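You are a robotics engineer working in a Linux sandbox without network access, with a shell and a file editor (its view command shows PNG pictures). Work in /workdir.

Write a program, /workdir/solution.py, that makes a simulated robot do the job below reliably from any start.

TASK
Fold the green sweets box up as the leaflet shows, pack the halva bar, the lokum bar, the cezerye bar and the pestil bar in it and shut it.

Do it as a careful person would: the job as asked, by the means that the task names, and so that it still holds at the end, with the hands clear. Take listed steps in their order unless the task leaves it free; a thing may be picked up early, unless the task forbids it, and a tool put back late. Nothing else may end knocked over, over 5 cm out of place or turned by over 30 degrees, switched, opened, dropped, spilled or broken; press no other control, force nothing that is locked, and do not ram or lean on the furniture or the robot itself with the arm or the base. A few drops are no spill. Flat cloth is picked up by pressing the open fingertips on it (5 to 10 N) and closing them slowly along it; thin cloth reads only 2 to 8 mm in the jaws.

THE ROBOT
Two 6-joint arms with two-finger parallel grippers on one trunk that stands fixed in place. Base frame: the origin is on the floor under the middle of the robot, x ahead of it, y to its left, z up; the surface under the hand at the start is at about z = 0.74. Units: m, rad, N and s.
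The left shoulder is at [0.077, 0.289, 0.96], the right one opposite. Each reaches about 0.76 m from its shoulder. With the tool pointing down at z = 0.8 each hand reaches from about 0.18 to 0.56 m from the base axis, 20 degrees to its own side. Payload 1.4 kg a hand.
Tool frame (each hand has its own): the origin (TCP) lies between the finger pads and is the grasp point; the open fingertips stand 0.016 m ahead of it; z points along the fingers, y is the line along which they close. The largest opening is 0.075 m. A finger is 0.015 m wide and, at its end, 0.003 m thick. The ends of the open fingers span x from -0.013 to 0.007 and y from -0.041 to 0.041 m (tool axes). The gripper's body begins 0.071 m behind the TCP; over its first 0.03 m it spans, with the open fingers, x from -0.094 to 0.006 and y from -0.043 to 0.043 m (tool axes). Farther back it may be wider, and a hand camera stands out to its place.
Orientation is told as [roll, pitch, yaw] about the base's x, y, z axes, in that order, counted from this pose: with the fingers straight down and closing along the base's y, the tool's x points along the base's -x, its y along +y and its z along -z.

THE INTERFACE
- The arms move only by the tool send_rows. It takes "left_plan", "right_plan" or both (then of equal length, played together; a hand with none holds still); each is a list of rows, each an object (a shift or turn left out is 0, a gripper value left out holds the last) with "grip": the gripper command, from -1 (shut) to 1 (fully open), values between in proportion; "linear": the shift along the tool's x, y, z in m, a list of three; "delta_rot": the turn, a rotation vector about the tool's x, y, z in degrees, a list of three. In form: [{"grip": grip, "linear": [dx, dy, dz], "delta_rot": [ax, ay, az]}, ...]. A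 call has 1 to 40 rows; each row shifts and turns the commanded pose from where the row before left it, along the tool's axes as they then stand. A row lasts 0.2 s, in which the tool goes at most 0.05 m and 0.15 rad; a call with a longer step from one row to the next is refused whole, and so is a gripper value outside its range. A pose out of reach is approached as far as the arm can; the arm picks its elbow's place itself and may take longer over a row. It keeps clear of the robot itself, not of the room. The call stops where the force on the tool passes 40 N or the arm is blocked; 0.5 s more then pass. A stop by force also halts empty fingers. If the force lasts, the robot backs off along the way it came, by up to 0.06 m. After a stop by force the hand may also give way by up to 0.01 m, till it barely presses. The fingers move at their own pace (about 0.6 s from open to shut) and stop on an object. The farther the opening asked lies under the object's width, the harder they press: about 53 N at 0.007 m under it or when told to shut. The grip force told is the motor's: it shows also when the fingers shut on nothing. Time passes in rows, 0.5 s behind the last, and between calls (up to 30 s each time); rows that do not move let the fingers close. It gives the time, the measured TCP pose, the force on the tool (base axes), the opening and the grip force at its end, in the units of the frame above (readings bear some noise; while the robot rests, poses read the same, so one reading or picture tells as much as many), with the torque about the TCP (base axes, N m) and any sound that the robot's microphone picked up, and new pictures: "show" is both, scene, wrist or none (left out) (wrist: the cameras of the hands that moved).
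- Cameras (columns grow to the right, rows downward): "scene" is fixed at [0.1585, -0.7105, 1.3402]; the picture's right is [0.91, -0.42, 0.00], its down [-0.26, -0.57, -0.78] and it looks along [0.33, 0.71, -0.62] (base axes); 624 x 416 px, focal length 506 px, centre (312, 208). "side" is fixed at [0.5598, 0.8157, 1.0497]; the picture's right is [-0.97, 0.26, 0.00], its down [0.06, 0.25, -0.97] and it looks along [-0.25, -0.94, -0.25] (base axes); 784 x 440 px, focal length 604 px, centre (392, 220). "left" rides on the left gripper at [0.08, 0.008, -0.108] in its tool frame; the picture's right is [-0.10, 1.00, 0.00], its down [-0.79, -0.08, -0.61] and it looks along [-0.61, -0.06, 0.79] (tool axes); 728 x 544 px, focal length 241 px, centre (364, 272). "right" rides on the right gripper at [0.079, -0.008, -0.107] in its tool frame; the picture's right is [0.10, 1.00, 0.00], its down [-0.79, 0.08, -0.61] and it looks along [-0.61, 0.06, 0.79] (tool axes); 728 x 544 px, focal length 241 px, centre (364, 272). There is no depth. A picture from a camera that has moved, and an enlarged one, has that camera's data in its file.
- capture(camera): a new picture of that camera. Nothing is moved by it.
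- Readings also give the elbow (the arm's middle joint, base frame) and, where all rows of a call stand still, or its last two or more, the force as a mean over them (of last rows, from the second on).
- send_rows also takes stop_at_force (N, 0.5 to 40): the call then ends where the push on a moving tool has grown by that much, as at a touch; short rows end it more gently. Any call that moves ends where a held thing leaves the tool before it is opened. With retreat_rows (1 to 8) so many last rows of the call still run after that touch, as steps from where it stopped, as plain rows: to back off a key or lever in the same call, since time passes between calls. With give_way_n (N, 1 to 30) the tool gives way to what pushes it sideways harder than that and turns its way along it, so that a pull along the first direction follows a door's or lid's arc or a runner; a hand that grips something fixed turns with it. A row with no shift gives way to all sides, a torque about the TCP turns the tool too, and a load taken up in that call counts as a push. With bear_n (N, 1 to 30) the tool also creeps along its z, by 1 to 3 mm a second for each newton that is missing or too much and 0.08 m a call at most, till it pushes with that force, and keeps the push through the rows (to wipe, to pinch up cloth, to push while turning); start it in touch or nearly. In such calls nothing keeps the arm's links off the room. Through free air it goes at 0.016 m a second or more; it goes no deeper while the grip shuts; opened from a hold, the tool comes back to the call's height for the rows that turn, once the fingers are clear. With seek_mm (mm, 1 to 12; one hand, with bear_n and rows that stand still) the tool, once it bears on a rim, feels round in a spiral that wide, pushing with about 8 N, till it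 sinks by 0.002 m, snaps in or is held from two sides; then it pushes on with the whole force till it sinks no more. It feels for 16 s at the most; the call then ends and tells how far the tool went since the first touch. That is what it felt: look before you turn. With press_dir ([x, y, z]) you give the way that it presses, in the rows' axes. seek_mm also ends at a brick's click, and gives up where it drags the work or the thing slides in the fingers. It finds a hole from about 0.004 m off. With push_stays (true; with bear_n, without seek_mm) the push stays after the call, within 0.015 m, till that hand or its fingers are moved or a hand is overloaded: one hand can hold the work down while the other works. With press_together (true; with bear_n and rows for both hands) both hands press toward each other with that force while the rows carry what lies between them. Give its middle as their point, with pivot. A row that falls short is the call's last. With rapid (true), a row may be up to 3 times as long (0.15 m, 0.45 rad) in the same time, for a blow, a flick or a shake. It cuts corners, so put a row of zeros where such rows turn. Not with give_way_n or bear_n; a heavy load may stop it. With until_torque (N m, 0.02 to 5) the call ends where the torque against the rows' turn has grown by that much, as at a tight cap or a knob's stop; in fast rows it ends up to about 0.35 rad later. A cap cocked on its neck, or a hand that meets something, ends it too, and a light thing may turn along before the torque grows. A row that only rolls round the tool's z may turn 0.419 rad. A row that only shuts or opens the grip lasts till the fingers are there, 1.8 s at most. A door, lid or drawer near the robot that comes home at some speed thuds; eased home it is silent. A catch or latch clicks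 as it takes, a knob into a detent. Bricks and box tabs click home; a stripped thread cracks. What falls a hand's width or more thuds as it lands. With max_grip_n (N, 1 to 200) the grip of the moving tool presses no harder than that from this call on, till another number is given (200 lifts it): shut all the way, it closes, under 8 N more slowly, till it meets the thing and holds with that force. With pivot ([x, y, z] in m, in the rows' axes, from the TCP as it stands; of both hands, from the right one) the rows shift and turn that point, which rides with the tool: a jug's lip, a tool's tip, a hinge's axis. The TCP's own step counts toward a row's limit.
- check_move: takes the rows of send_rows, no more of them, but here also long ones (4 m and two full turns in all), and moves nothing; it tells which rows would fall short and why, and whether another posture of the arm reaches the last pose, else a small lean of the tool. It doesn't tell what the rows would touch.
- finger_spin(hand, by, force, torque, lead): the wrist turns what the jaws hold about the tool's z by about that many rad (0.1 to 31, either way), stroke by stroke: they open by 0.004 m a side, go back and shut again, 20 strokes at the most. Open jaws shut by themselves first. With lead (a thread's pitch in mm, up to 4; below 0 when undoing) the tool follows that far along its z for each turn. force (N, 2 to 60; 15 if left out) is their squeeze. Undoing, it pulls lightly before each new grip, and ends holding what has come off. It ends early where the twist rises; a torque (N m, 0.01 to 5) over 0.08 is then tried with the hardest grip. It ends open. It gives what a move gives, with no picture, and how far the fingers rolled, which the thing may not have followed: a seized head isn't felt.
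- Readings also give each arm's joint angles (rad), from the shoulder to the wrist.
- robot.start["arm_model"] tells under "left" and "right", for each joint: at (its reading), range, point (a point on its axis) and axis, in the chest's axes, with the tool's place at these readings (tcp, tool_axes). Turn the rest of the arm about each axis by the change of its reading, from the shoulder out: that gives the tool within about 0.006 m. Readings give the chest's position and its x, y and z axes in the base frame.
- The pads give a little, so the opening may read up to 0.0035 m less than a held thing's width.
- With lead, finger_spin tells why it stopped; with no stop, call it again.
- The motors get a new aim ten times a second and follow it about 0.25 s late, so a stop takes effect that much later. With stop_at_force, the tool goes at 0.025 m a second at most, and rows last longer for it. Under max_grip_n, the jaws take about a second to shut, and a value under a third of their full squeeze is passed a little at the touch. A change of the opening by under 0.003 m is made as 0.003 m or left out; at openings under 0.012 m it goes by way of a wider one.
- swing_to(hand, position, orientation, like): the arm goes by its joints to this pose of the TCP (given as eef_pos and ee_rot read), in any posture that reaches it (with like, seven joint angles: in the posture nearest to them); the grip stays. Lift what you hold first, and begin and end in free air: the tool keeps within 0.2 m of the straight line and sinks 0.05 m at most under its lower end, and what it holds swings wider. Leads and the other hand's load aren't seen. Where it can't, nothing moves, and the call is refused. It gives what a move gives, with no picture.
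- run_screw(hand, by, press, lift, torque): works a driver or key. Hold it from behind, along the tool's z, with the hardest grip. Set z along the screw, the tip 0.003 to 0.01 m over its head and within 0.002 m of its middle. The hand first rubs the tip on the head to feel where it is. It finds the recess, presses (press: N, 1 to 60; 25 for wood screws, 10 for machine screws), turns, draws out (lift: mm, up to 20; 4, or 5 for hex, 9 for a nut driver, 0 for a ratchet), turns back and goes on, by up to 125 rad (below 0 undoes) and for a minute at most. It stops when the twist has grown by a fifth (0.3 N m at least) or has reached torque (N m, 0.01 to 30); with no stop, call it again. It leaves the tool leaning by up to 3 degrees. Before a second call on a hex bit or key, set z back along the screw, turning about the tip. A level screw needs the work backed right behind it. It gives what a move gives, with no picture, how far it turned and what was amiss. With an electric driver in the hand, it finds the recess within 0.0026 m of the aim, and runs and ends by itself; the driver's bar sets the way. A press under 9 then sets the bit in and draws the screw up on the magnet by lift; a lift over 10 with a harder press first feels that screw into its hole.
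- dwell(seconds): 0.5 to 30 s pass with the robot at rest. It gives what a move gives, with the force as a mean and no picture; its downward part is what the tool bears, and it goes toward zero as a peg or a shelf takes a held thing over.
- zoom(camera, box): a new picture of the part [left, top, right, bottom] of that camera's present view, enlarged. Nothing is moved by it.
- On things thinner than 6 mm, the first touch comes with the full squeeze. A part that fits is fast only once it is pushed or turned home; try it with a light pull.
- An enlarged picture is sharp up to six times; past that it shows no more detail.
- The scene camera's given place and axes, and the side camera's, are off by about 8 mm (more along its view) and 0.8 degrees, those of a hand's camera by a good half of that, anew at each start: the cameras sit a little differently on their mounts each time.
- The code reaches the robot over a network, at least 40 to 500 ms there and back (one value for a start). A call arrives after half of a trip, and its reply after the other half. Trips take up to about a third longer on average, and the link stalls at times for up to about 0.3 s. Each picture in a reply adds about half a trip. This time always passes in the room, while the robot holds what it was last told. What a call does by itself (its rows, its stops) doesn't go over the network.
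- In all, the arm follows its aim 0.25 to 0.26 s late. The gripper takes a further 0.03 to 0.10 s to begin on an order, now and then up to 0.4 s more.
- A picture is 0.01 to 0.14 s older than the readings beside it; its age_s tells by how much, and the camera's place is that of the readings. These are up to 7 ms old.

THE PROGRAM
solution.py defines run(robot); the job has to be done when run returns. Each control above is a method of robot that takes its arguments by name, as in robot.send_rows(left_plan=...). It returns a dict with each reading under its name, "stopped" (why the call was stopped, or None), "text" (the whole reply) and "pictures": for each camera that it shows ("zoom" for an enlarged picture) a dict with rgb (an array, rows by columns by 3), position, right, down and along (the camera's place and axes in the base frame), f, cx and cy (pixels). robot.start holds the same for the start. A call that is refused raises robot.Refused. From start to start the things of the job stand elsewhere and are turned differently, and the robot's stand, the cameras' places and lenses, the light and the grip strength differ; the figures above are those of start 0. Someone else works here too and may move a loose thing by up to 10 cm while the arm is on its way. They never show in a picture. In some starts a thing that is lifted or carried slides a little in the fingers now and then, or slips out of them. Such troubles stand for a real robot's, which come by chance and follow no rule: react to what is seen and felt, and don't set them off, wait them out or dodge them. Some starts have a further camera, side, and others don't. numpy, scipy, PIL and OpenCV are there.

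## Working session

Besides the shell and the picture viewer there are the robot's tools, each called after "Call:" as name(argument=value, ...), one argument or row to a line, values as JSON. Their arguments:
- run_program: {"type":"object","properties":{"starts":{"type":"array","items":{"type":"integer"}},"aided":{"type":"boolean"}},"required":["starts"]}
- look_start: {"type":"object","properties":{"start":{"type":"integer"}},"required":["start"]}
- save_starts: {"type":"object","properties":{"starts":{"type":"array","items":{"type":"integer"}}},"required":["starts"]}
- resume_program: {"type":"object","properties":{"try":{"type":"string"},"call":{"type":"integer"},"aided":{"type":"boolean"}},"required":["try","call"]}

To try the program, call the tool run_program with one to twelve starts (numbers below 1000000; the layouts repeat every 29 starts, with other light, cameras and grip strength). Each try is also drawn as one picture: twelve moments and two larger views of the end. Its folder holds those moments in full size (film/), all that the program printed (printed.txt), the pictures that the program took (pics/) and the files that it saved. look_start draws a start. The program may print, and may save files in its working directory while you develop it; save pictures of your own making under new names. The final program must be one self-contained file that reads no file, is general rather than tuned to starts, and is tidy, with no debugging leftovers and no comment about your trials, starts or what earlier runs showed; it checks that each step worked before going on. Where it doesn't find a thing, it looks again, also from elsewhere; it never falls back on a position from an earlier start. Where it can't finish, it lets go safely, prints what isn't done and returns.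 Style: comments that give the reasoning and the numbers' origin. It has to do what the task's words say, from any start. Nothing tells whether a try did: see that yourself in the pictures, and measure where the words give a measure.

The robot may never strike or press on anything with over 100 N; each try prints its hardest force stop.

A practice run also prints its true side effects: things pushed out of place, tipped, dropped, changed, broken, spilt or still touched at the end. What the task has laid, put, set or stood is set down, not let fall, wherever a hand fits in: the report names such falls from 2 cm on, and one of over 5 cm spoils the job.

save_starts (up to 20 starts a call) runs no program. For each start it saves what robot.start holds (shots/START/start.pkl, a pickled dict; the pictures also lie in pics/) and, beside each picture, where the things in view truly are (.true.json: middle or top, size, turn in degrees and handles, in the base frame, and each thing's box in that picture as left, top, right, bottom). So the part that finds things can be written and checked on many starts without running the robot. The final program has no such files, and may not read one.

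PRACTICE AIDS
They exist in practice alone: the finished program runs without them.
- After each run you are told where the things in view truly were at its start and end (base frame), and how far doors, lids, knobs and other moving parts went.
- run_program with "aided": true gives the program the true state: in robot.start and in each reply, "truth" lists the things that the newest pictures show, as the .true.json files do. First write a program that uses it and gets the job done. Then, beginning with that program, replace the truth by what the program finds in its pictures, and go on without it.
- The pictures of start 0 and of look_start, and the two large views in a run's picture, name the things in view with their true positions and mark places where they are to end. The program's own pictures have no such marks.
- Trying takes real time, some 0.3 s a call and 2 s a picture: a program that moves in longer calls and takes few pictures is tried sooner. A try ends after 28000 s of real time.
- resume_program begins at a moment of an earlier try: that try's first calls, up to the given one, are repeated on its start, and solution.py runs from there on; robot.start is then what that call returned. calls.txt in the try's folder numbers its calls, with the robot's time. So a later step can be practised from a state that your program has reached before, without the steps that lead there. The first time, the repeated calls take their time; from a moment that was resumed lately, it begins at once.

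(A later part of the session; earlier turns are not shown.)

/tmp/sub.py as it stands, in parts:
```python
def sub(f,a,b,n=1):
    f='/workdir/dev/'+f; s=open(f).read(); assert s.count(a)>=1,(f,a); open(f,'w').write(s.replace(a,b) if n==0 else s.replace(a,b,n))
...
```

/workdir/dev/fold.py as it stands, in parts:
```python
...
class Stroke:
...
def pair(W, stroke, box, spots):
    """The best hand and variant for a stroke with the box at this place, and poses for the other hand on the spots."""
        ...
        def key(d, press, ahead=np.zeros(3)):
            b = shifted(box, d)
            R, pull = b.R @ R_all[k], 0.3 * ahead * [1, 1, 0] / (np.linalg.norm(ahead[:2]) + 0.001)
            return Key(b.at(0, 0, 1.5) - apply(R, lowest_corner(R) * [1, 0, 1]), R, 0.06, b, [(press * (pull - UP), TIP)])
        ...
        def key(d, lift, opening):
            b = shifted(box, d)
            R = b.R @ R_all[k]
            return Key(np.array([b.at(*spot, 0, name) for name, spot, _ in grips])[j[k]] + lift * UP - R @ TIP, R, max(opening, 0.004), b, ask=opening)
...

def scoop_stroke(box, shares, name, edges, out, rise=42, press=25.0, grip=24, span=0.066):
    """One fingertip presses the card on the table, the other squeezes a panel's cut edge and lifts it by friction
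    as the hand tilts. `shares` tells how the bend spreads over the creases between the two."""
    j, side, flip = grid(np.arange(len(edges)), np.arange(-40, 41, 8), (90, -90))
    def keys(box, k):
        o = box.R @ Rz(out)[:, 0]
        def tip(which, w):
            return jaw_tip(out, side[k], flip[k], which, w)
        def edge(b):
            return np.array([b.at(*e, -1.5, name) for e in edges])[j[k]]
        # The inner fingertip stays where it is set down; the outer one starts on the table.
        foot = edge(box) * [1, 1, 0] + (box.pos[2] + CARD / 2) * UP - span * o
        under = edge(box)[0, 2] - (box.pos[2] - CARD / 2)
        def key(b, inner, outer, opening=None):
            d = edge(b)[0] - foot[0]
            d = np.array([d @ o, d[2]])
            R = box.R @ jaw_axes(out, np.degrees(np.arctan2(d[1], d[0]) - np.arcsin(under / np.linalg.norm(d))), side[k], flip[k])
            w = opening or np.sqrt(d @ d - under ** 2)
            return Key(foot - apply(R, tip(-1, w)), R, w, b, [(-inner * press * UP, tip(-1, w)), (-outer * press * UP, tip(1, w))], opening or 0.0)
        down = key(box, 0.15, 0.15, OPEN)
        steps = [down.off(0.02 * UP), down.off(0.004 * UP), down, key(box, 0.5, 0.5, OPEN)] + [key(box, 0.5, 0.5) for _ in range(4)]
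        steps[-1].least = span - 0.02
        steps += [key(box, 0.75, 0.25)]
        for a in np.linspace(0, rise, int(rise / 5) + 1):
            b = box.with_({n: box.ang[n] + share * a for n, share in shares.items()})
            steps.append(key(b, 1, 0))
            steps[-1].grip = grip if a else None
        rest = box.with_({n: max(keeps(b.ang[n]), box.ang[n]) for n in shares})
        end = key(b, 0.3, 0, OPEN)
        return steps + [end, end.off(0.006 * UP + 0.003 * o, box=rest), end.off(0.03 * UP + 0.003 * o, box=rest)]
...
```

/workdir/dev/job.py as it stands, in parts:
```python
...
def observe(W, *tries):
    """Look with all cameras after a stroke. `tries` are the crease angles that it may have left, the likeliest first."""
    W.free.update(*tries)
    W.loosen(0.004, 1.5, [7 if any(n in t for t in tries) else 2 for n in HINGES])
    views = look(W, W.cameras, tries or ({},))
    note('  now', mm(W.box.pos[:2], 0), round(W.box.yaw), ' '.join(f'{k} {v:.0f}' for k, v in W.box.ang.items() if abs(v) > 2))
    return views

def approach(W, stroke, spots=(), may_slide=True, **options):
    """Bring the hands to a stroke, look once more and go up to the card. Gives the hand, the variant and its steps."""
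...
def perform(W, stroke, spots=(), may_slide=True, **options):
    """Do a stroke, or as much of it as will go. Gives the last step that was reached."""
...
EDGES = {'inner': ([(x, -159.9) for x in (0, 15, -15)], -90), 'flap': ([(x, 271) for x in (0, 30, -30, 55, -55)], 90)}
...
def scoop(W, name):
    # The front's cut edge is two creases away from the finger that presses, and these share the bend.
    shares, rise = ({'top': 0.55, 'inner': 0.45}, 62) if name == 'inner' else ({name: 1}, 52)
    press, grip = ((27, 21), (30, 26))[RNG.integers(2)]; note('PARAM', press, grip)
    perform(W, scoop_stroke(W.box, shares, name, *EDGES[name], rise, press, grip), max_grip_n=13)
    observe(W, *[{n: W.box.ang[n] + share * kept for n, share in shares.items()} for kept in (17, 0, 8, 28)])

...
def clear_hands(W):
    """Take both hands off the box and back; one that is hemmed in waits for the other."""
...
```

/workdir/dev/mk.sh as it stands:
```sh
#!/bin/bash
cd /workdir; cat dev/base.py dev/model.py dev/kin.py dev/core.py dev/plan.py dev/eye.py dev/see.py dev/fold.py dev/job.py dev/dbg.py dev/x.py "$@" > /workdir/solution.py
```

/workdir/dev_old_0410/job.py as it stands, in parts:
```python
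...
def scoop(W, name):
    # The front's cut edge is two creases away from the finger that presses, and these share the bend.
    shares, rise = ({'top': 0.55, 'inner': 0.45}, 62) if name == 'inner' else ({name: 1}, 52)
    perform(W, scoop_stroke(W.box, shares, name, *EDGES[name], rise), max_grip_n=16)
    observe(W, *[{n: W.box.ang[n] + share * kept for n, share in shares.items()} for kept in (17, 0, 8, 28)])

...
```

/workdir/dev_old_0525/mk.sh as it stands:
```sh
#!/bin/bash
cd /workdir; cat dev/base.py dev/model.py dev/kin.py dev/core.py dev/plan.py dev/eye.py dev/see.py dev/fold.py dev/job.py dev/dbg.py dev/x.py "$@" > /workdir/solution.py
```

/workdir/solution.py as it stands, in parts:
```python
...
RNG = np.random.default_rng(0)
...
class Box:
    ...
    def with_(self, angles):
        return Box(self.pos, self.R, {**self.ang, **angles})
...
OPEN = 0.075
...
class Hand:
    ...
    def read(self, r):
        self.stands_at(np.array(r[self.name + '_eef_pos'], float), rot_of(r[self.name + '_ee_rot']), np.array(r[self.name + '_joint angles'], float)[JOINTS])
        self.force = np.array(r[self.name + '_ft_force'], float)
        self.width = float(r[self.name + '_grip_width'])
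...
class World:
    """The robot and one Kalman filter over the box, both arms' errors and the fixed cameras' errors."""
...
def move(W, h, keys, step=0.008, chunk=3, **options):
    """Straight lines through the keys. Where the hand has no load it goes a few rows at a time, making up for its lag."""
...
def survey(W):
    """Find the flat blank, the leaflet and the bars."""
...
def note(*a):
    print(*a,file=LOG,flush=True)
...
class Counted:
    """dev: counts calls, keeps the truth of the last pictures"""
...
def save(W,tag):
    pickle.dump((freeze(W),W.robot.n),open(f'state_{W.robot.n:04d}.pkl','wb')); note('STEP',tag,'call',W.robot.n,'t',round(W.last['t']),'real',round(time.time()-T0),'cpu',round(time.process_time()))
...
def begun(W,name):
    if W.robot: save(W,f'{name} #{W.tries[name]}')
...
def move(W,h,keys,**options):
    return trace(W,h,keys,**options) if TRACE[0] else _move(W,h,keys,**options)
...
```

```bash
cd /workdir; cat /tmp/sub.py; cat > /tmp/p.py <<'E'
exec(open('/tmp/sub.py').read())
sub('fold.py',"rise=42, press=25.0, grip=24, span=0.066):","rise=42, press=25.0, share=0.5, span=0.066):")
sub('fold.py',"key(box, 0.5, 0.5, OPEN)] + [key(box, 0.5, 0.5) for _ in range(4)]","key(box, share, 1 - share, OPEN)] + [key(box, share, 1 - share) for _ in range(4)]")
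sub('fold.py',"        steps += [key(box, 0.75, 0.25)]\n","")
sub('fold.py',"            steps[-1].grip = grip if a else None\n","")
sub('fold.py',"b = box.with_({n: box.ang[n] + share * a for n, share in shares.items()})","b = box.with_({n: box.ang[n] + part * a for n, part in shares.items()})")
sub('job.py',"""    press, grip = ((27, 21), (30, 26))[RNG.integers(2)]; note('PARAM', press, grip)
    perform(W, scoop_stroke(W.box, shares, name, *EDGES[name], rise, press, grip), max_grip_n=13)
""","""    perform(W, scoop_stroke(W.box, shares, name, *EDGES[name], rise), max_grip_n=16)
""")
E
python3 /tmp/p.py
cat > dev/e59.py <<'E'
def scoop(W,name,press,grip,share):
    shares, rise = ({'top': 0.55, 'inner': 0.45}, 62) if name == 'inner' else ({name: 1}, 52)
    note('PARAM',press,grip,share)
    h,i,steps=approach(W,scoop_stroke(W.box, shares, name, *EDGES[name], rise, press, share),max_grip_n=grip)
    move(W,h,steps[2:4],max_grip_n=grip); move(W,h,steps[4:8],max_grip_n=grip)
    for k in steps[8:-3]: move(W,h,[k],max_grip_n=grip)
    move(W,h,steps[-3:],max_grip_n=grip)
    observe(W, *[{n: W.box.ang[n] + share * kept for n, share in shares.items()} for kept in (17, 0, 8, 28)])
def run2(robot):
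    W=World(Counted(robot)); survey(W)
    sets=[(25,16,0.5),(25,10,0.5),(28,12,0.65),(28,8,0.65)]; j=int(abs(W.box.pos[1])*1000)
    for name in 'side+','side-','inner','flap','wing+','wing-':
        st=scoop_stroke(W.box,{name:1},name,*EDGES[name],52,28)
        if pair(W,st,W.box,())[0]<0.56: note('skip',name); continue
        W.tries[name+' edge']+=1; begun(W,name+' edge'); j+=1
        try: scoop(W,name,*sets[j%4])
        except Trouble as e: note('TROUBLE',e); clear_hands(W)
    save(W,'end')
E
dev/mk.sh dev/e59.py; python3 -c "import ast;ast.parse(open('solution.py').read())"
```

```text
def sub(f,a,b,n=1):
    f='/workdir/dev/'+f; s=open(f).read(); assert s.count(a)>=1,(f,a); open(f,'w').write(s.replace(a,b) if n==0 else s.replace(a,b,n))
def between_(f,a,b,new):
    f='/workdir/dev/'+f; s=open(f).read(); i=s.index(a); j=s.index(b,i) if b else len(s); open(f,'w').write(s[:i]+new+s[j:])
```

Call:
run_program(
  starts=[31,36,38,43,46,48,51,52],
  aided=true,
)

```text
start 31: the program ran to its end; ended at 215 s after 174 calls; force stops 0; side effects: none; picture: runs/094_start31/film.png
truly, at the start (base frame, m): green sweets box middle [0.333, -0.114, 0.741], turned -28.0 degrees; halva bar middle [0.206, 0.254, 0.749], turned 67.0 degrees; green sweets box inside top [0.333, -0.112, 0.743], turned -28.0 degrees; lokum bar middle [0.515, 0.259, 0.749], turned 33.0 degrees; cezerye bar middle [0.504, -0.294, 0.749], turned -96.0 degrees; pestil bar middle [0.396, -0.453, 0.749], turned -65.0 degrees; green sweets box inner wall middle [0.267, -0.238, 0.741], turned to 0.0 degrees (shut 90.0, open 0.0); green sweets box wall top middle [0.279, -0.215, 0.741], turned to -0.0 degrees (shut 90.0, open 0.0); green sweets box left back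 ear middle [0.269, 0.02, 0.741], turned to 0.0 degrees (shut 90.0, open 0.0); green sweets box front wall middle [0.291, -0.193, 0.741], turned to -0.0 degrees (shut 90.0, open 0.0); green sweets box left lid wing middle [0.319, 0.093, 0.741], turned to 0.0 degrees (shut 90.0, open 0.0); green sweets box right front ear middle [0.395, -0.251, 0.741], turned to -0.0 degrees (shut 90.0, open 0.0); green sweets box left side middle [0.228, -0.058, 0.741], turned to 0.0 degrees (shut 90.0, open 0.0); green sweets box back wall middle [0.375, -0.035, 0.741], turned to -0.0 degrees (shut 90.0, open 0.0); green sweets box lid middle [0.414, 0.039, 0.741], turned to -0.0 degrees (shut 90.0, open 0.0); green sweets box right side middle [0.438, -0.17, 0.741], turned to 0.0 degrees (shut 90.0, open 0.0)
truly, at the end (base frame, m): green sweets box middle [0.344, -0.106, 0.742], turned -27.0 degrees; halva bar middle [0.206, 0.254, 0.749], turned 67.0 degrees; green sweets box inside top [0.344, -0.104, 0.743], turned -27.0 degrees; lokum bar middle [0.515, 0.259, 0.749], turned 33.0 degrees; cezerye bar middle [0.504, -0.294, 0.749], turned -96.0 degrees; pestil bar middle [0.396, -0.453, 0.749], turned -65.0 degrees; green sweets box left lid wing middle [0.328, 0.101, 0.742], turned to 0.1 degrees (shut 90.0, open 0.0); green sweets box lid middle [0.423, 0.048, 0.741], turned to 0.0 degrees (shut 90.0, open 0.0); green sweets box left back ear middle [0.28, 0.027, 0.749], turned to 0.0 degrees (shut 90.0, open 0.0); green sweets box lid flap middle [0.46, 0.119, 0.742], turned to 0.6 degrees (shut 90.0, open 0.0); green sweets box back wall middle [0.385, -0.026, 0.742], turned to 0.0 degrees (shut 90.0, open 0.0); green sweets box left side middle [0.239, -0.051, 0.749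], turned to 20.5 degrees (shut 90.0, open 0.0); green sweets box right lid wing middle [0.521, 0.001, 0.742], turned to 0.3 degrees (shut 90.0, open 0.0); green sweets box right back ear middle [0.489, -0.081, 0.749], turned to 0.0 degrees (shut 90.0, open 0.0); green sweets box right side middle [0.448, -0.16, 0.75], turned to 20.6 degrees (shut 90.0, open 0.0); green sweets box left front ear middle [0.197, -0.133, 0.749], turned to 0.0 degrees (shut 90.0, open 0.0)
truly, parts that move: green sweets box inner wall turns from 90 (shut) to 0 (open) degrees: 0 at the start, 0 to 28.9 on the way, 8.3 at the end; green sweets box wall top turns from 90 (shut) to 0 (open) degrees: -0 at the start, -0 to 22.9 on the way, 6 at the end; green sweets box left back ear turns from 90 (shut) to 0 (open) degrees: 0 at the start, 0 to 0 on the way, 0 at the end; green sweets box front wall turns from 90 (shut) to 0 (open) degrees: -0 at the start, -0.1 to -0 on the way, -0.1 at the end; green sweets box left lid wing turns from 90 (shut) to 0 (open) degrees: 0 at the start, 0 to 13.5 on the way, 0.1 at the end; green sweets box right front ear turns from 90 (shut) to 0 (open) degrees: -0 at the start, -0 to -0 on the way, 0 at the end; green sweets box left side turns from 90 (shut) to 0 (open) degrees: 0 at the start, 0 to 47.6 on the way, 20.5 at the end; green sweets box back wall turns from 90 (shut) to 0 (open) degrees: -0 at the start, -0 to -0 on the way, 0 at the end

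start 36: the program ran to its end; ended at 200 s after 164 calls; force stops 0; side effects: none; picture: runs/094_start36/film.png
truly, at the start (base frame, m): green sweets box middle [0.394, -0.186, 0.741], turned 9.0 degrees; halva bar middle [0.297, 0.228, 0.749], turned 61.0 degrees; green sweets box inside top [0.394, -0.184, 0.743], turned 9.0 degrees; lokum bar middle [0.627, 0.201, 0.749], turned -118.0 degrees; cezerye bar middle [0.319, -0.429, 0.749], turned -13.0 degrees; pestil bar middle [0.487, -0.405, 0.749], turned -77.0 degrees; green sweets box left lid wing middle [0.259, -0.029, 0.741], turned to 0.0 degrees (shut 90.0, open 0.0); green sweets box left side middle [0.276, -0.205, 0.741], turned to 0.0 degrees (shut 90.0, open 0.0); green sweets box left front ear middle [0.291, -0.295, 0.741], turned to -0.0 degrees (shut 90.0, open 0.0); green sweets box lid flap middle [0.354, 0.064, 0.741], turned to 0.0 degrees (shut 90.0, open 0.0); green sweets box lid middle [0.367, -0.015, 0.741], turned to -0.0 degrees (shut 90.0, open 0.0); green sweets box front wall middle [0.408, -0.274, 0.741], turned to -0.0 degrees (shut 90.0, open 0.0); green sweets box left back ear middle [0.263, -0.117, 0.741], turned to 0.0 degrees (shut 90.0, open 0.0); green sweets box wall top middle [0.412, -0.299, 0.741], turned to -0.0 degrees (shut 90.0, open 0.0); green sweets box inner wall middle [0.416, -0.324, 0.741], turned to 0.0 degrees (shut 90.0, open 0.0); green sweets box back wall middle [0.38, -0.098, 0.741], turned to -0.0 degrees (shut 90.0, open 0.0)
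truly, at the end (base frame, m): green sweets box middle [0.397, -0.178, 0.742], turned 8.0 degrees; halva bar middle [0.297, 0.228, 0.749], turned 61.0 degrees; green sweets box inside top [0.397, -0.176, 0.743], turned 8.0 degrees; lokum bar middle [0.627, 0.201, 0.749], turned -118.0 degrees; cezerye bar middle [0.319, -0.429, 0.749], turned -13.0 degrees; pestil bar middle [0.487, -0.405, 0.749], turned -77.0 degrees; green sweets box left lid wing middle [0.266, -0.018, 0.746], turned to 16.2 degrees (shut 90.0, open 0.0); green sweets box left back ear middle [0.268, -0.106, 0.747], turned to 0.0 degrees (shut 90.0, open 0.0); green sweets box lid middle [0.373, -0.006, 0.741], turned to 0.0 degrees (shut 90.0, open 0.0); green sweets box lid flap middle [0.362, 0.073, 0.742], turned to 0.1 degrees (shut 90.0, open 0.0); green sweets box back wall middle [0.385, -0.089, 0.742], turned to 0.0 degrees (shut 90.0, open 0.0); green sweets box left front ear middle [0.293, -0.285, 0.747], turned to 0.0 degrees (shut 90.0, open 0.0); green sweets box left side middle [0.28, -0.194, 0.747], turned to 14.4 degrees (shut 90.0, open 0.0); green sweets box right lid wing middle [0.48, 0.012, 0.742], turned to 0.1 degrees (shut 90.0, open 0.0); green sweets box inner wall middle [0.417, -0.316, 0.748], turned to -0.8 degrees (shut 90.0, open 0.0); green sweets box wall top middle [0.413, -0.292, 0.742], turned to 13.6 degrees (shut 90.0, open 0.0)
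truly, parts that move: green sweets box left lid wing turns from 90 (shut) to 0 (open) degrees: 0 at the start, 0 to 38.2 on the way, 16.2 at the end; green sweets box left side turns from 90 (shut) to 0 (open) degrees: 0 at the start, 0 to 38.8 on the way, 14.4 at the end; green sweets box left front ear turns from 90 (shut) to 0 (open) degrees: -0 at the start, -0 to -0 on the way, 0 at the end; green sweets box lid flap turns from 90 (shut) to 0 (open) degrees: 0 at the start, 0 to 12.7 on the way, 0.1 at the end; green sweets box lid turns from 90 (shut) to 0 (open) degrees: -0 at the start, -0 to 0.1 on the way, 0 at the end; green sweets box front wall turns from 90 (shut) to 0 (open) degrees: -0 at the start, -0.1 to -0 on the way, -0.1 at the end; green sweets box left back ear turns from 90 (shut) to 0 (open) degrees: 0 at the start, 0 to 0 on the way, 0 at the end; green sweets box wall top turns from 90 (shut) to 0 (open) degrees: -0 at the start, -0 to 35.5 on the way, 13.6 at the end

start 38: the program ran to its end; ended at 195 s after 164 calls; force stops 0; side effects: none; picture: runs/094_start38/film.png
truly, at the start (base frame, m): green sweets box middle [0.361, -0.109, 0.741], turned -140.0 degrees; halva bar middle [0.289, 0.234, 0.749], turned -108.0 degrees; green sweets box inside top [0.362, -0.11, 0.743], turned -140.0 degrees; lokum bar middle [0.635, 0.156, 0.749], turned -15.0 degrees; cezerye bar middle [0.299, -0.319, 0.749], turned -2.0 degrees; pestil bar middle [0.474, -0.473, 0.749], turned 10.0 degrees; green sweets box right back ear middle [0.327, -0.253, 0.741], turned to 0.0 degrees (shut 90.0, open 0.0); green sweets box right lid wing middle [0.391, -0.313, 0.741], turned to 0.0 degrees (shut 90.0, open 0.0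); green sweets box right side middle [0.27, -0.185, 0.741], turned to 0.0 degrees (shut 90.0, open 0.0); green sweets box back wall middle [0.419, -0.177, 0.741], turned to -0.0 degrees (shut 90.0, open 0.0); green sweets box inner wall middle [0.271, -0.001, 0.741], turned to 0.0 degrees (shut 90.0, open 0.0); green sweets box wall top middle [0.287, -0.021, 0.741], turned to -0.0 degrees (shut 90.0, open 0.0); green sweets box lid middle [0.473, -0.241, 0.741], turned to -0.0 degrees (shut 90.0, open 0.0); green sweets box front wall middle [0.304, -0.04, 0.741], turned to -0.0 degrees (shut 90.0, open 0.0); green sweets box left front ear middle [0.393, 0.038, 0.741], turned to -0.0 degrees (shut 90.0, open 0.0); green sweets box right front ear middle [0.211, -0.115, 0.741], turned to -0.0 degrees (shut 90.0, open 0.0)
truly, at the end (base frame, m): green sweets box middle [0.353, -0.107, 0.742], turned -140.0 degrees; halva bar middle [0.289, 0.234, 0.749], turned -108.0 degrees; green sweets box inside top [0.354, -0.108, 0.743], turned -140.0 degrees; lokum bar middle [0.635, 0.156, 0.749], turned -15.0 degrees; cezerye bar middle [0.299, -0.319, 0.749], turned -2.0 degrees; pestil bar middle [0.474, -0.473, 0.749], turned 10.0 degrees; green sweets box left lid wing middle [0.549, -0.173, 0.742], turned to 0.1 degrees (shut 90.0, open 0.0); green sweets box lid middle [0.464, -0.24, 0.741], turned to 0.0 degrees (shut 90.0, open 0.0); green sweets box left back ear middle [0.501, -0.1, 0.747], turned to 0.0 degrees (shut 90.0, open 0.0); green sweets box lid flap middle [0.514, -0.301, 0.745], turned to 11.0 degrees (shut 90.0, open 0.0); green sweets box back wall middle [0.41, -0.176, 0.742], turned to 0.0 degrees (shut 90.0, open 0.0); green sweets box left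 side middle [0.444, -0.031, 0.747], turned to 14.2 degrees (shut 90.0, open 0.0); leaflet middle [0.731, -0.108, 0.873], turned -92.0 degrees; green sweets box right lid wing middle [0.382, -0.312, 0.742], turned to 0.8 degrees (shut 90.0, open 0.0); green sweets box right back ear middle [0.319, -0.25, 0.748], turned to 0.0 degrees (shut 90.0, open 0.0); green sweets box right side middle [0.262, -0.182, 0.748], turned to 17.7 degrees (shut 90.0, open 0.0)
truly, parts that move: green sweets box right back ear turns from 90 (shut) to 0 (open) degrees: 0 at the start, 0 to 0 on the way, 0 at the end; green sweets box right lid wing turns from 90 (shut) to 0 (open) degrees: 0 at the start, 0 to 5.9 on the way, 0.8 at the end; green sweets box right side turns from 90 (shut) to 0 (open) degrees: 0 at the start, 0 to 42.2 on the way, 17.7 at the end; green sweets box back wall turns from 90 (shut) to 0 (open) degrees: -0 at the start, -0.1 to -0 on the way, 0 at the end; green sweets box inner wall turns from 90 (shut) to 0 (open) degrees: 0 at the start, 0 to 16.4 on the way, 0.4 at the end; green sweets box wall top turns from 90 (shut) to 0 (open) degrees: -0 at the start, -0 to 30.8 on the way, 10.8 at the end; green sweets box lid turns from 90 (shut) to 0 (open) degrees: -0 at the start, -0 to 0.1 on the way, 0 at the end; green sweets box front wall turns from 90 (shut) to 0 (open) degrees: -0 at the start, -0.1 to 0.1 on the way, -0.1 at the end

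start 43: the program ran to its end; ended at 178 s after 139 calls; force stops 0; side effects: none; picture: runs/094_start43/film.png
truly, at the start (base frame, m): green sweets box middle [0.413, -0.053, 0.741], turned -14.0 degrees; halva bar middle [0.384, 0.423, 0.749], turned -171.0 degrees; green sweets box inside top [0.414, -0.052, 0.743], turned -14.0 degrees; lokum bar middle [0.324, 0.331, 0.749], turned 84.0 degrees; cezerye bar middle [0.503, -0.273, 0.749], turned 87.0 degrees; pestil bar middle [0.329, -0.303, 0.749], turned 100.0 degrees; green sweets box wall top middle [0.385, -0.165, 0.741], turned to -0.0 degrees (shut 90.0, open 0.0); green sweets box front wall middle [0.392, -0.14, 0.741], turned to -0.0 degrees (shut 90.0, open 0.0); green sweets box inner wall middle [0.379, -0.19, 0.741], turned to 0.0 degrees (shut 90.0, open 0.0); green sweets box left front ear middle [0.276, -0.113, 0.741], turned to -0.0 degrees (shut 90.0, open 0.0); green sweets box left lid wing middle [0.351, 0.144, 0.741], turned to 0.0 degrees (shut 90.0, open 0.0); green sweets box left back ear middle [0.32, 0.062, 0.741], turned to 0.0 degrees (shut 90.0, open 0.0); green sweets box right front ear middle [0.506, -0.171, 0.741], turned to -0.0 degrees (shut 90.0, open 0.0); green sweets box left side middle [0.298, -0.024, 0.741], turned to 0.0 degrees (shut 90.0, open 0.0); green sweets box right side middle [0.529, -0.082, 0.741], turned to 0.0 degrees (shut 90.0, open 0.0); green sweets box lid middle [0.456, 0.115, 0.741], turned to -0.0 degrees (shut 90.0, open 0.0)
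truly, at the end (base frame, m): green sweets box middle [0.416, -0.051, 0.742], turned -13.0 degrees; halva bar middle [0.384, 0.423, 0.749], turned -171.0 degrees; green sweets box inside top [0.416, -0.05, 0.743], turned -13.0 degrees; lokum bar middle [0.324, 0.331, 0.749], turned 84.0 degrees; cezerye bar middle [0.503, -0.273, 0.749], turned 87.0 degrees; pestil bar middle [0.329, -0.303, 0.749], turned 100.0 degrees; green sweets box left lid wing middle [0.35, 0.145, 0.742], turned to 0.1 degrees (shut 90.0, open 0.0); green sweets box lid middle [0.455, 0.117, 0.741], turned to 0.0 degrees (shut 90.0, open 0.0); green sweets box left back ear middle [0.32, 0.062, 0.746], turned to 0.0 degrees (shut 90.0, open 0.0); green sweets box lid flap middle [0.473, 0.194, 0.747], turned to 16.4 degrees (shut 90.0, open 0.0); green sweets box back wall middle [0.436, 0.036, 0.742], turned to -0.0 degrees (shut 90.0, open 0.0); green sweets box left side middle [0.3, -0.024, 0.746], turned to 11.8 degrees (shut 90.0, open 0.0); green sweets box right lid wing middle [0.562, 0.095, 0.742], turned to 0.1 degrees (shut 90.0, open 0.0); green sweets box right back ear middle [0.552, 0.008, 0.743], turned to 0.0 degrees (shut 90.0, open 0.0); green sweets box left front ear middle [0.279, -0.114, 0.746], turned to 0.0 degrees (shut 90.0, open 0.0); green sweets box right side middle [0.532, -0.078, 0.743], turned to 2.5 degrees (shut 90.0, open 0.0)
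truly, parts that move: green sweets box wall top turns from 90 (shut) to 0 (open) degrees: -0 at the start, -0 to 21.7 on the way, 5.4 at the end; green sweets box front wall turns from 90 (shut) to 0 (open) degrees: -0 at the start, -0.1 to -0 on the way, -0.1 at the end; green sweets box inner wall turns from 90 (shut) to 0 (open) degrees: 0 at the start, 0 to 27.6 on the way, 7.6 at the end; green sweets box left front ear turns from 90 (shut) to 0 (open) degrees: -0 at the start, -0 to -0 on the way, 0 at the end; green sweets box left lid wing turns from 90 (shut) to 0 (open) degrees: 0 at the start, 0 to 11 on the way, 0.1 at the end; green sweets box left back ear turns from 90 (shut) to 0 (open) degrees: 0 at the start, 0 to 0 on the way, 0 at the end; green sweets box right front ear turns from 90 (shut) to 0 (open) degrees: -0 at the start, -0 to -0 on the way, 0 at the end; green sweets box left side turns from 90 (shut) to 0 (open) degrees: 0 at the start, 0 to 39.2 on the way, 11.8 at the end

start 46: the program ran to its end; ended at 188 s after 122 calls; force stops 0; side effects: none; picture: runs/094_start46/film.png
truly, at the start (base frame, m): green sweets box middle [0.371, 0.039, 0.741], turned 6.0 degrees; halva bar middle [0.431, 0.532, 0.749], turned -130.0 degrees; green sweets box inside top [0.371, 0.041, 0.743], turned 6.0 degrees; lokum bar middle [0.4, 0.405, 0.749], turned 119.0 degrees; cezerye bar middle [0.315, -0.347, 0.749], turned 55.0 degrees; pestil bar middle [0.201, -0.226, 0.749], turned 33.0 degrees; green sweets box left lid wing middle [0.245, 0.203, 0.741], turned to 0.0 degrees (shut 90.0, open 0.0); green sweets box left back ear middle [0.244, 0.115, 0.741], turned to 0.0 degrees (shut 90.0, open 0.0); green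 sweets box lid middle [0.353, 0.211, 0.741], turned to -0.0 degrees (shut 90.0, open 0.0); green sweets box back wall middle [0.362, 0.128, 0.741], turned to -0.0 degrees (shut 90.0, open 0.0); green sweets box lid flap middle [0.345, 0.29, 0.741], turned to 0.0 degrees (shut 90.0, open 0.0); green sweets box left side middle [0.253, 0.027, 0.741], turned to 0.0 degrees (shut 90.0, open 0.0); green sweets box right lid wing middle [0.461, 0.225, 0.741], turned to 0.0 degrees (shut 90.0, open 0.0); green sweets box right back ear middle [0.48, 0.139, 0.741], turned to 0.0 degrees (shut 90.0, open 0.0); green sweets box left front ear middle [0.263, -0.065, 0.741], turned to -0.0 degrees (shut 90.0, open 0.0); green sweets box right side middle [0.49, 0.051, 0.741], turned to 0.0 degrees (shut 90.0, open 0.0)
truly, at the end (base frame, m): green sweets box middle [0.344, 0.053, 0.742], turned 9.0 degrees; halva bar middle [0.431, 0.532, 0.749], turned -130.0 degrees; green sweets box inside top [0.344, 0.055, 0.743], turned 9.0 degrees; lokum bar middle [0.4, 0.405, 0.749], turned 119.0 degrees; cezerye bar middle [0.315, -0.347, 0.749], turned 55.0 degrees; pestil bar middle [0.201, -0.226, 0.749], turned 33.0 degrees; green sweets box lid flap middle [0.306, 0.301, 0.749], turned to 23.3 degrees (shut 90.0, open 0.0); green sweets box lid middle [0.318, 0.224, 0.741], turned to 0.0 degrees (shut 90.0, open 0.0); green sweets box left lid wing middle [0.21, 0.21, 0.742], turned to 0.1 degrees (shut 90.0, open 0.0); green sweets box right lid wing middle [0.425, 0.243, 0.742], turned to 0.3 degrees (shut 90.0, open 0.0); green sweets box back wall middle [0.331, 0.141, 0.742], turned to -0.0 degrees (shut 90.0, open 0.0); green sweets box left back ear middle [0.213,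 0.122, 0.742], turned to 0.0 degrees (shut 90.0, open 0.0); green sweets box right back ear middle [0.448, 0.159, 0.744], turned to 0.0 degrees (shut 90.0, open 0.0); green sweets box inner wall middle [0.366, -0.086, 0.743], turned to -1.3 degrees (shut 90.0, open 0.0); green sweets box wall top middle [0.362, -0.061, 0.742], turned to 3.2 degrees (shut 90.0, open 0.0); green sweets box left front ear middle [0.241, -0.056, 0.742], turned to 0.0 degrees (shut 90.0, open 0.0)
truly, parts that move: green sweets box left lid wing turns from 90 (shut) to 0 (open) degrees: 0 at the start, 0 to 0.1 on the way, 0.1 at the end; green sweets box left back ear turns from 90 (shut) to 0 (open) degrees: 0 at the start, 0 to 0 on the way, 0 at the end; green sweets box lid turns from 90 (shut) to 0 (open) degrees: -0 at the start, -0 to 0.1 on the way, 0 at the end; green sweets box back wall turns from 90 (shut) to 0 (open) degrees: -0 at the start, -0.1 to -0 on the way, -0 at the end; green sweets box lid flap turns from 90 (shut) to 0 (open) degrees: 0 at the start, 0 to 51.5 on the way, 23.3 at the end; green sweets box left side turns from 90 (shut) to 0 (open) degrees: 0 at the start, 0 to 0 on the way, 0 at the end; green sweets box right lid wing turns from 90 (shut) to 0 (open) degrees: 0 at the start, 0 to 10.9 on the way, 0.3 at the end; green sweets box right back ear turns from 90 (shut) to 0 (open) degrees: 0 at the start, 0 to 0 on the way, 0 at the end

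start 48: the program ran to its end; ended at 233 s after 164 calls; force stops 0; side effects: none; picture: runs/094_start48/film.png
truly, at the start (base frame, m): green sweets box middle [0.434, -0.166, 0.741], turned 13.0 degrees; halva bar middle [0.344, 0.216, 0.749], turned -124.0 degrees; green sweets box inside top [0.434, -0.165, 0.743], turned 13.0 degrees; lokum bar middle [0.306, 0.319, 0.749], turned -19.0 degrees; cezerye bar middle [0.463, -0.431, 0.749], turned 146.0 degrees; pestil bar middle [0.662, -0.386, 0.749], turned 99.0 degrees; green sweets box left side middle [0.318, -0.193, 0.741], turned to 0.0 degrees (shut 90.0, open 0.0); green sweets box left lid wing middle [0.289, -0.019, 0.741], turned to 0.0 degrees (shut 90.0, open 0.0); green sweets box left front ear middle [0.339, -0.283, 0.741], turned to -0.0 degrees (shut 90.0, open 0.0); green sweets box left back ear middle [0.298, -0.107, 0.741], turned to 0.0 degrees (shut 90.0, open 0.0); green sweets box lid flap middle [0.377, 0.08, 0.741], turned to 0.0 degrees (shut 90.0, open 0.0); green sweets box lid middle [0.395, 0.002, 0.741], turned to -0.0 degrees (shut 90.0, open 0.0); green sweets box front wall middle [0.454, -0.253, 0.741], turned to -0.0 degrees (shut 90.0, open 0.0); green sweets box wall top middle [0.46, -0.279, 0.741], turned to -0.0 degrees (shut 90.0, open 0.0); green sweets box back wall middle [0.414, -0.079, 0.741], turned to -0.0 degrees (shut 90.0, open 0.0); green sweets box inner wall middle [0.466, -0.303, 0.741], turned to 0.0 degrees (shut 90.0, open 0.0)
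truly, at the end (base frame, m): green sweets box middle [0.4, -0.177, 0.742], turned 17.0 degrees; halva bar middle [0.344, 0.216, 0.749], turned -124.0 degrees; green sweets box inside top [0.4, -0.176, 0.743], turned 17.0 degrees; lokum bar middle [0.306, 0.319, 0.749], turned -19.0 degrees; cezerye bar middle [0.463, -0.431, 0.749], turned 146.0 degrees; pestil bar middle [0.662, -0.386, 0.749], turned 99.0 degrees; green sweets box left lid wing middle [0.246, -0.04, 0.742], turned to 0.2 degrees (shut 90.0, open 0.0); green sweets box lid middle [0.351, -0.011, 0.741], turned to 0.0 degrees (shut 90.0, open 0.0); green sweets box left back ear middle [0.261, -0.127, 0.744], turned to 0.0 degrees (shut 90.0, open 0.0); green sweets box lid flap middle [0.328, 0.065, 0.744], turned to 7.0 degrees (shut 90.0, open 0.0); green sweets box back wall middle [0.375, -0.092, 0.742], turned to -0.0 degrees (shut 90.0, open 0.0); green sweets box left side middle [0.286, -0.212, 0.744], turned to 7.1 degrees (shut 90.0, open 0.0); green sweets box left front ear middle [0.313, -0.299, 0.744], turned to 0.0 degrees (shut 90.0, open 0.0); green sweets box right lid wing middle [0.454, 0.022, 0.745], turned to 13.8 degrees (shut 90.0, open 0.0); green sweets box right back ear middle [0.488, -0.059, 0.746], turned to 0.0 degrees (shut 90.0, open 0.0); green sweets box inner wall middle [0.44, -0.311, 0.75], turned to -0.9 degrees (shut 90.0, open 0.0)
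truly, parts that move: green sweets box left side turns from 90 (shut) to 0 (open) degrees: 0 at the start, 0 to 22.3 on the way, 7.1 at the end; green sweets box left lid wing turns from 90 (shut) to 0 (open) degrees: 0 at the start, 0 to 0.2 on the way, 0.2 at the end; green sweets box left front ear turns from 90 (shut) to 0 (open) degrees: -0 at the start, -0 to -0 on the way, 0 at the end; green sweets box left back ear turns from 90 (shut) to 0 (open) degrees: 0 at the start, 0 to 0 on the way, 0 at the end; green sweets box lid flap turns from 90 (shut) to 0 (open) degrees: 0 at the start, 0 to 22.7 on the way, 7 at the end; green sweets box lid turns from 90 (shut) to 0 (open) degrees: -0 at the start, -0.1 to -0 on the way, 0 at the end; green sweets box front wall turns from 90 (shut) to 0 (open) degrees: -0 at the start, -0.1 to -0 on the way, -0 at the end; green sweets box wall top turns from 90 (shut) to 0 (open) degrees: -0 at the start, -0 to 42.7 on the way, 17.6 at the end

start 51: the program ran to its end; ended at 176 s after 136 calls; force stops 0; side effects: none; picture: runs/094_start51/film.png
truly, at the start (base frame, m): green sweets box middle [0.29, 0.142, 0.741], turned -142.0 degrees; halva bar middle [0.202, 0.334, 0.749], turned 172.0 degrees; green sweets box inside top [0.291, 0.14, 0.743], turned -142.0 degrees; lokum bar middle [0.386, 0.383, 0.749], turned 65.0 degrees; cezerye bar middle [0.193, -0.14, 0.749], turned -54.0 degrees; pestil bar middle [0.367, -0.245, 0.749], turned 173.0 degrees; green sweets box right back ear middle [0.251, -0.001, 0.741], turned to 0.0 degrees (shut 90.0, open 0.0); green sweets box right lid wing middle [0.313, -0.064, 0.741], turned to 0.0 degrees (shut 90.0, open 0.0); green sweets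 box left front ear middle [0.327, 0.287, 0.741], turned to -0.0 degrees (shut 90.0, open 0.0); green sweets box front wall middle [0.235, 0.212, 0.741], turned to -0.0 degrees (shut 90.0, open 0.0); green sweets box wall top middle [0.219, 0.232, 0.741], turned to -0.0 degrees (shut 90.0, open 0.0); green sweets box right side middle [0.196, 0.068, 0.741], turned to 0.0 degrees (shut 90.0, open 0.0); green sweets box inner wall middle [0.203, 0.252, 0.741], turned to 0.0 degrees (shut 90.0, open 0.0); green sweets box back wall middle [0.345, 0.071, 0.741], turned to -0.0 degrees (shut 90.0, open 0.0); green sweets box left side middle [0.384, 0.215, 0.741], turned to 0.0 degrees (shut 90.0, open 0.0); green sweets box lid middle [0.397, 0.005, 0.741], turned to -0.0 degrees (shut 90.0, open 0.0)
truly, at the end (base frame, m): green sweets box middle [0.289, 0.139, 0.742], turned -142.0 degrees; halva bar middle [0.202, 0.334, 0.749], turned 172.0 degrees; green sweets box inside top [0.29, 0.137, 0.743], turned -142.0 degrees; lokum bar middle [0.386, 0.383, 0.749], turned 65.0 degrees; cezerye bar middle [0.193, -0.14, 0.749], turned -54.0 degrees; pestil bar middle [0.367, -0.245, 0.749], turned 173.0 degrees; green sweets box left lid wing middle [0.482, 0.065, 0.747], turned to 19.6 degrees (shut 90.0, open 0.0); green sweets box left back ear middle [0.436, 0.14, 0.75], turned to 0.1 degrees (shut 90.0, open 0.0); green sweets box lid middle [0.395, 0.001, 0.742], turned to 0.0 degrees (shut 90.0, open 0.0); green sweets box lid flap middle [0.443, -0.062, 0.742], turned to 0.5 degrees (shut 90.0, open 0.0); green sweets box back wall middle [0.344, 0.068, 0.742], turned to -0.0 degrees (shut 90.0, open 0.0); green sweets box left side middle [0.383, 0.21, 0.75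], turned to 21.5 degrees (shut 90.0, open 0.0); leaflet middle [0.663, 0.057, 0.873], turned -100.0 degrees; green sweets box right lid wing middle [0.311, -0.067, 0.747], turned to 19.5 degrees (shut 90.0, open 0.0); green sweets box right back ear middle [0.249, -0.004, 0.742], turned to 0.1 degrees (shut 90.0, open 0.0); green sweets box left front ear middle [0.326, 0.283, 0.75], turned to 0.1 degrees (shut 90.0, open 0.0)
truly, parts that move: green sweets box right back ear turns from 90 (shut) to 0 (open) degrees: 0 at the start, 0 to 0.2 on the way, 0.1 at the end; green sweets box right lid wing turns from 90 (shut) to 0 (open) degrees: 0 at the start, 0 to 44.4 on the way, 19.5 at the end; green sweets box left front ear turns from 90 (shut) to 0 (open) degrees: -0 at the start, -0 to 0.1 on the way, 0.1 at the end; green sweets box front wall turns from 90 (shut) to 0 (open) degrees: -0 at the start, -0 to 0.1 on the way, 0 at the end; green sweets box wall top turns from 90 (shut) to 0 (open) degrees: -0 at the start, -0 to -0 on the way, -0 at the end; green sweets box right side turns from 90 (shut) to 0 (open) degrees: 0 at the start, 0 to 0.1 on the way, 0.1 at the end; green sweets box inner wall turns from 90 (shut) to 0 (open) degrees: 0 at the start, 0 to 0 on the way, -0 at the end; green sweets box back wall turns from 90 (shut) to 0 (open) degrees: -0 at the start, -0.1 to 0.1 on the way, -0 at the end

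start 52: the program ran to its end; ended at 255 s after 165 calls; force stops 0; side effects: none; picture: runs/094_start52/film.png
truly, at the start (base frame, m): green sweets box middle [0.358, 0.125, 0.741], turned -167.0 degrees; halva bar middle [0.373, 0.374, 0.749], turned 5.0 degrees; green sweets box inside top [0.358, 0.123, 0.743], turned -167.0 degrees; lokum bar middle [0.224, 0.419, 0.749], turned 78.0 degrees; cezerye bar middle [0.353, -0.224, 0.749], turned 30.0 degrees; pestil bar middle [0.193, -0.212, 0.749], turned 116.0 degrees; green sweets box inner wall middle [0.325, 0.261, 0.741], turned to 0.0 degrees (shut 90.0, open 0.0); green sweets box wall top middle [0.331, 0.237, 0.741], turned to -0.0 degrees (shut 90.0, open 0.0); green sweets box front wall middle [0.337, 0.212, 0.741], turned to -0.0 degrees (shut 90.0, open 0.0); green sweets box right lid wing middle [0.293, -0.072, 0.741], turned to 0.0 degrees (shut 90.0, open 0.0); green sweets box right back ear middle [0.263, 0.011, 0.741], turned to 0.0 degrees (shut 90.0, open 0.0); green sweets box left front ear middle [0.452, 0.242, 0.741], turned to -0.0 degrees (shut 90.0, open 0.0); green sweets box lid middle [0.398, -0.044, 0.741], turned to -0.0 degrees (shut 90.0, open 0.0); green sweets box right front ear middle [0.221, 0.186, 0.741], turned to -0.0 degrees (shut 90.0, open 0.0); green sweets box back wall middle [0.379, 0.038, 0.741], turned to -0.0 degrees (shut 90.0, open 0.0); green sweets box right side middle [0.242, 0.097, 0.741], turned to 0.0 degrees (shut 90.0, open 0.0)
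truly, at the end (base frame, m): green sweets box middle [0.361, 0.11, 0.742], turned -166.0 degrees; halva bar middle [0.373, 0.374, 0.749], turned 5.0 degrees; green sweets box inside top [0.361, 0.108, 0.743], turned -166.0 degrees; lokum bar middle [0.224, 0.419, 0.749], turned 78.0 degrees; cezerye bar middle [0.353, -0.224, 0.749], turned 30.0 degrees; green sweets box left lid wing middle [0.508, -0.035, 0.742], turned to 0.4 degrees (shut 90.0, open 0.0); green sweets box lid middle [0.402, -0.058, 0.741], turned to 0.0 degrees (shut 90.0, open 0.0); green sweets box left back ear middle [0.497, 0.052, 0.745], turned to 0.0 degrees (shut 90.0, open 0.0); green sweets box lid flap middle [0.42, -0.136, 0.742], turned to 0.2 degrees (shut 90.0, open 0.0); green sweets box back wall middle [0.382, 0.023, 0.742], turned to 0.0 degrees (shut 90.0, open 0.0); leaflet middle [0.661, -0.062, 0.873], turned -94.0 degrees; green sweets box left side middle [0.476, 0.138, 0.745], turned to 9.8 degrees (shut 90.0, open 0.0); green sweets box inner wall middle [0.328, 0.246, 0.748], turned to 6.9 degrees (shut 90.0, open 0.0); green sweets box right lid wing middle [0.298, -0.086, 0.747], turned to 19.5 degrees (shut 90.0, open 0.0); green sweets box wall top middle [0.334, 0.222, 0.742], turned to 7.1 degrees (shut 90.0, open 0.0); green sweets box front wall middle [0.34, 0.197, 0.742], turned to -0.1 degrees (shut 90.0, open 0.0)
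truly, parts that move: green sweets box inner wall turns from 90 (shut) to 0 (open) degrees: 0 at the start, 0 to 26 on the way, 6.9 at the end; green sweets box wall top turns from 90 (shut) to 0 (open) degrees: -0 at the start, -0 to 23 on the way, 7.1 at the end; green sweets box front wall turns from 90 (shut) to 0 (open) degrees: -0 at the start, -0.1 to -0 on the way, -0.1 at the end; green sweets box right lid wing turns from 90 (shut) to 0 (open) degrees: 0 at the start, 0 to 44 on the way, 19.5 at the end; green sweets box right back ear turns from 90 (shut) to 0 (open) degrees: 0 at the start, 0 to 0.1 on the way, 0.1 at the end; green sweets box left front ear turns from 90 (shut) to 0 (open) degrees: -0 at the start, -0 to -0 on the way, 0 at the end; green sweets box lid turns from 90 (shut) to 0 (open) degrees: -0 at the start, -0 to 0.1 on the way, 0 at the end; green sweets box right front ear turns from 90 (shut) to 0 (open) degrees: -0 at the start, -0 to -0 on the way, 0 at the end
```

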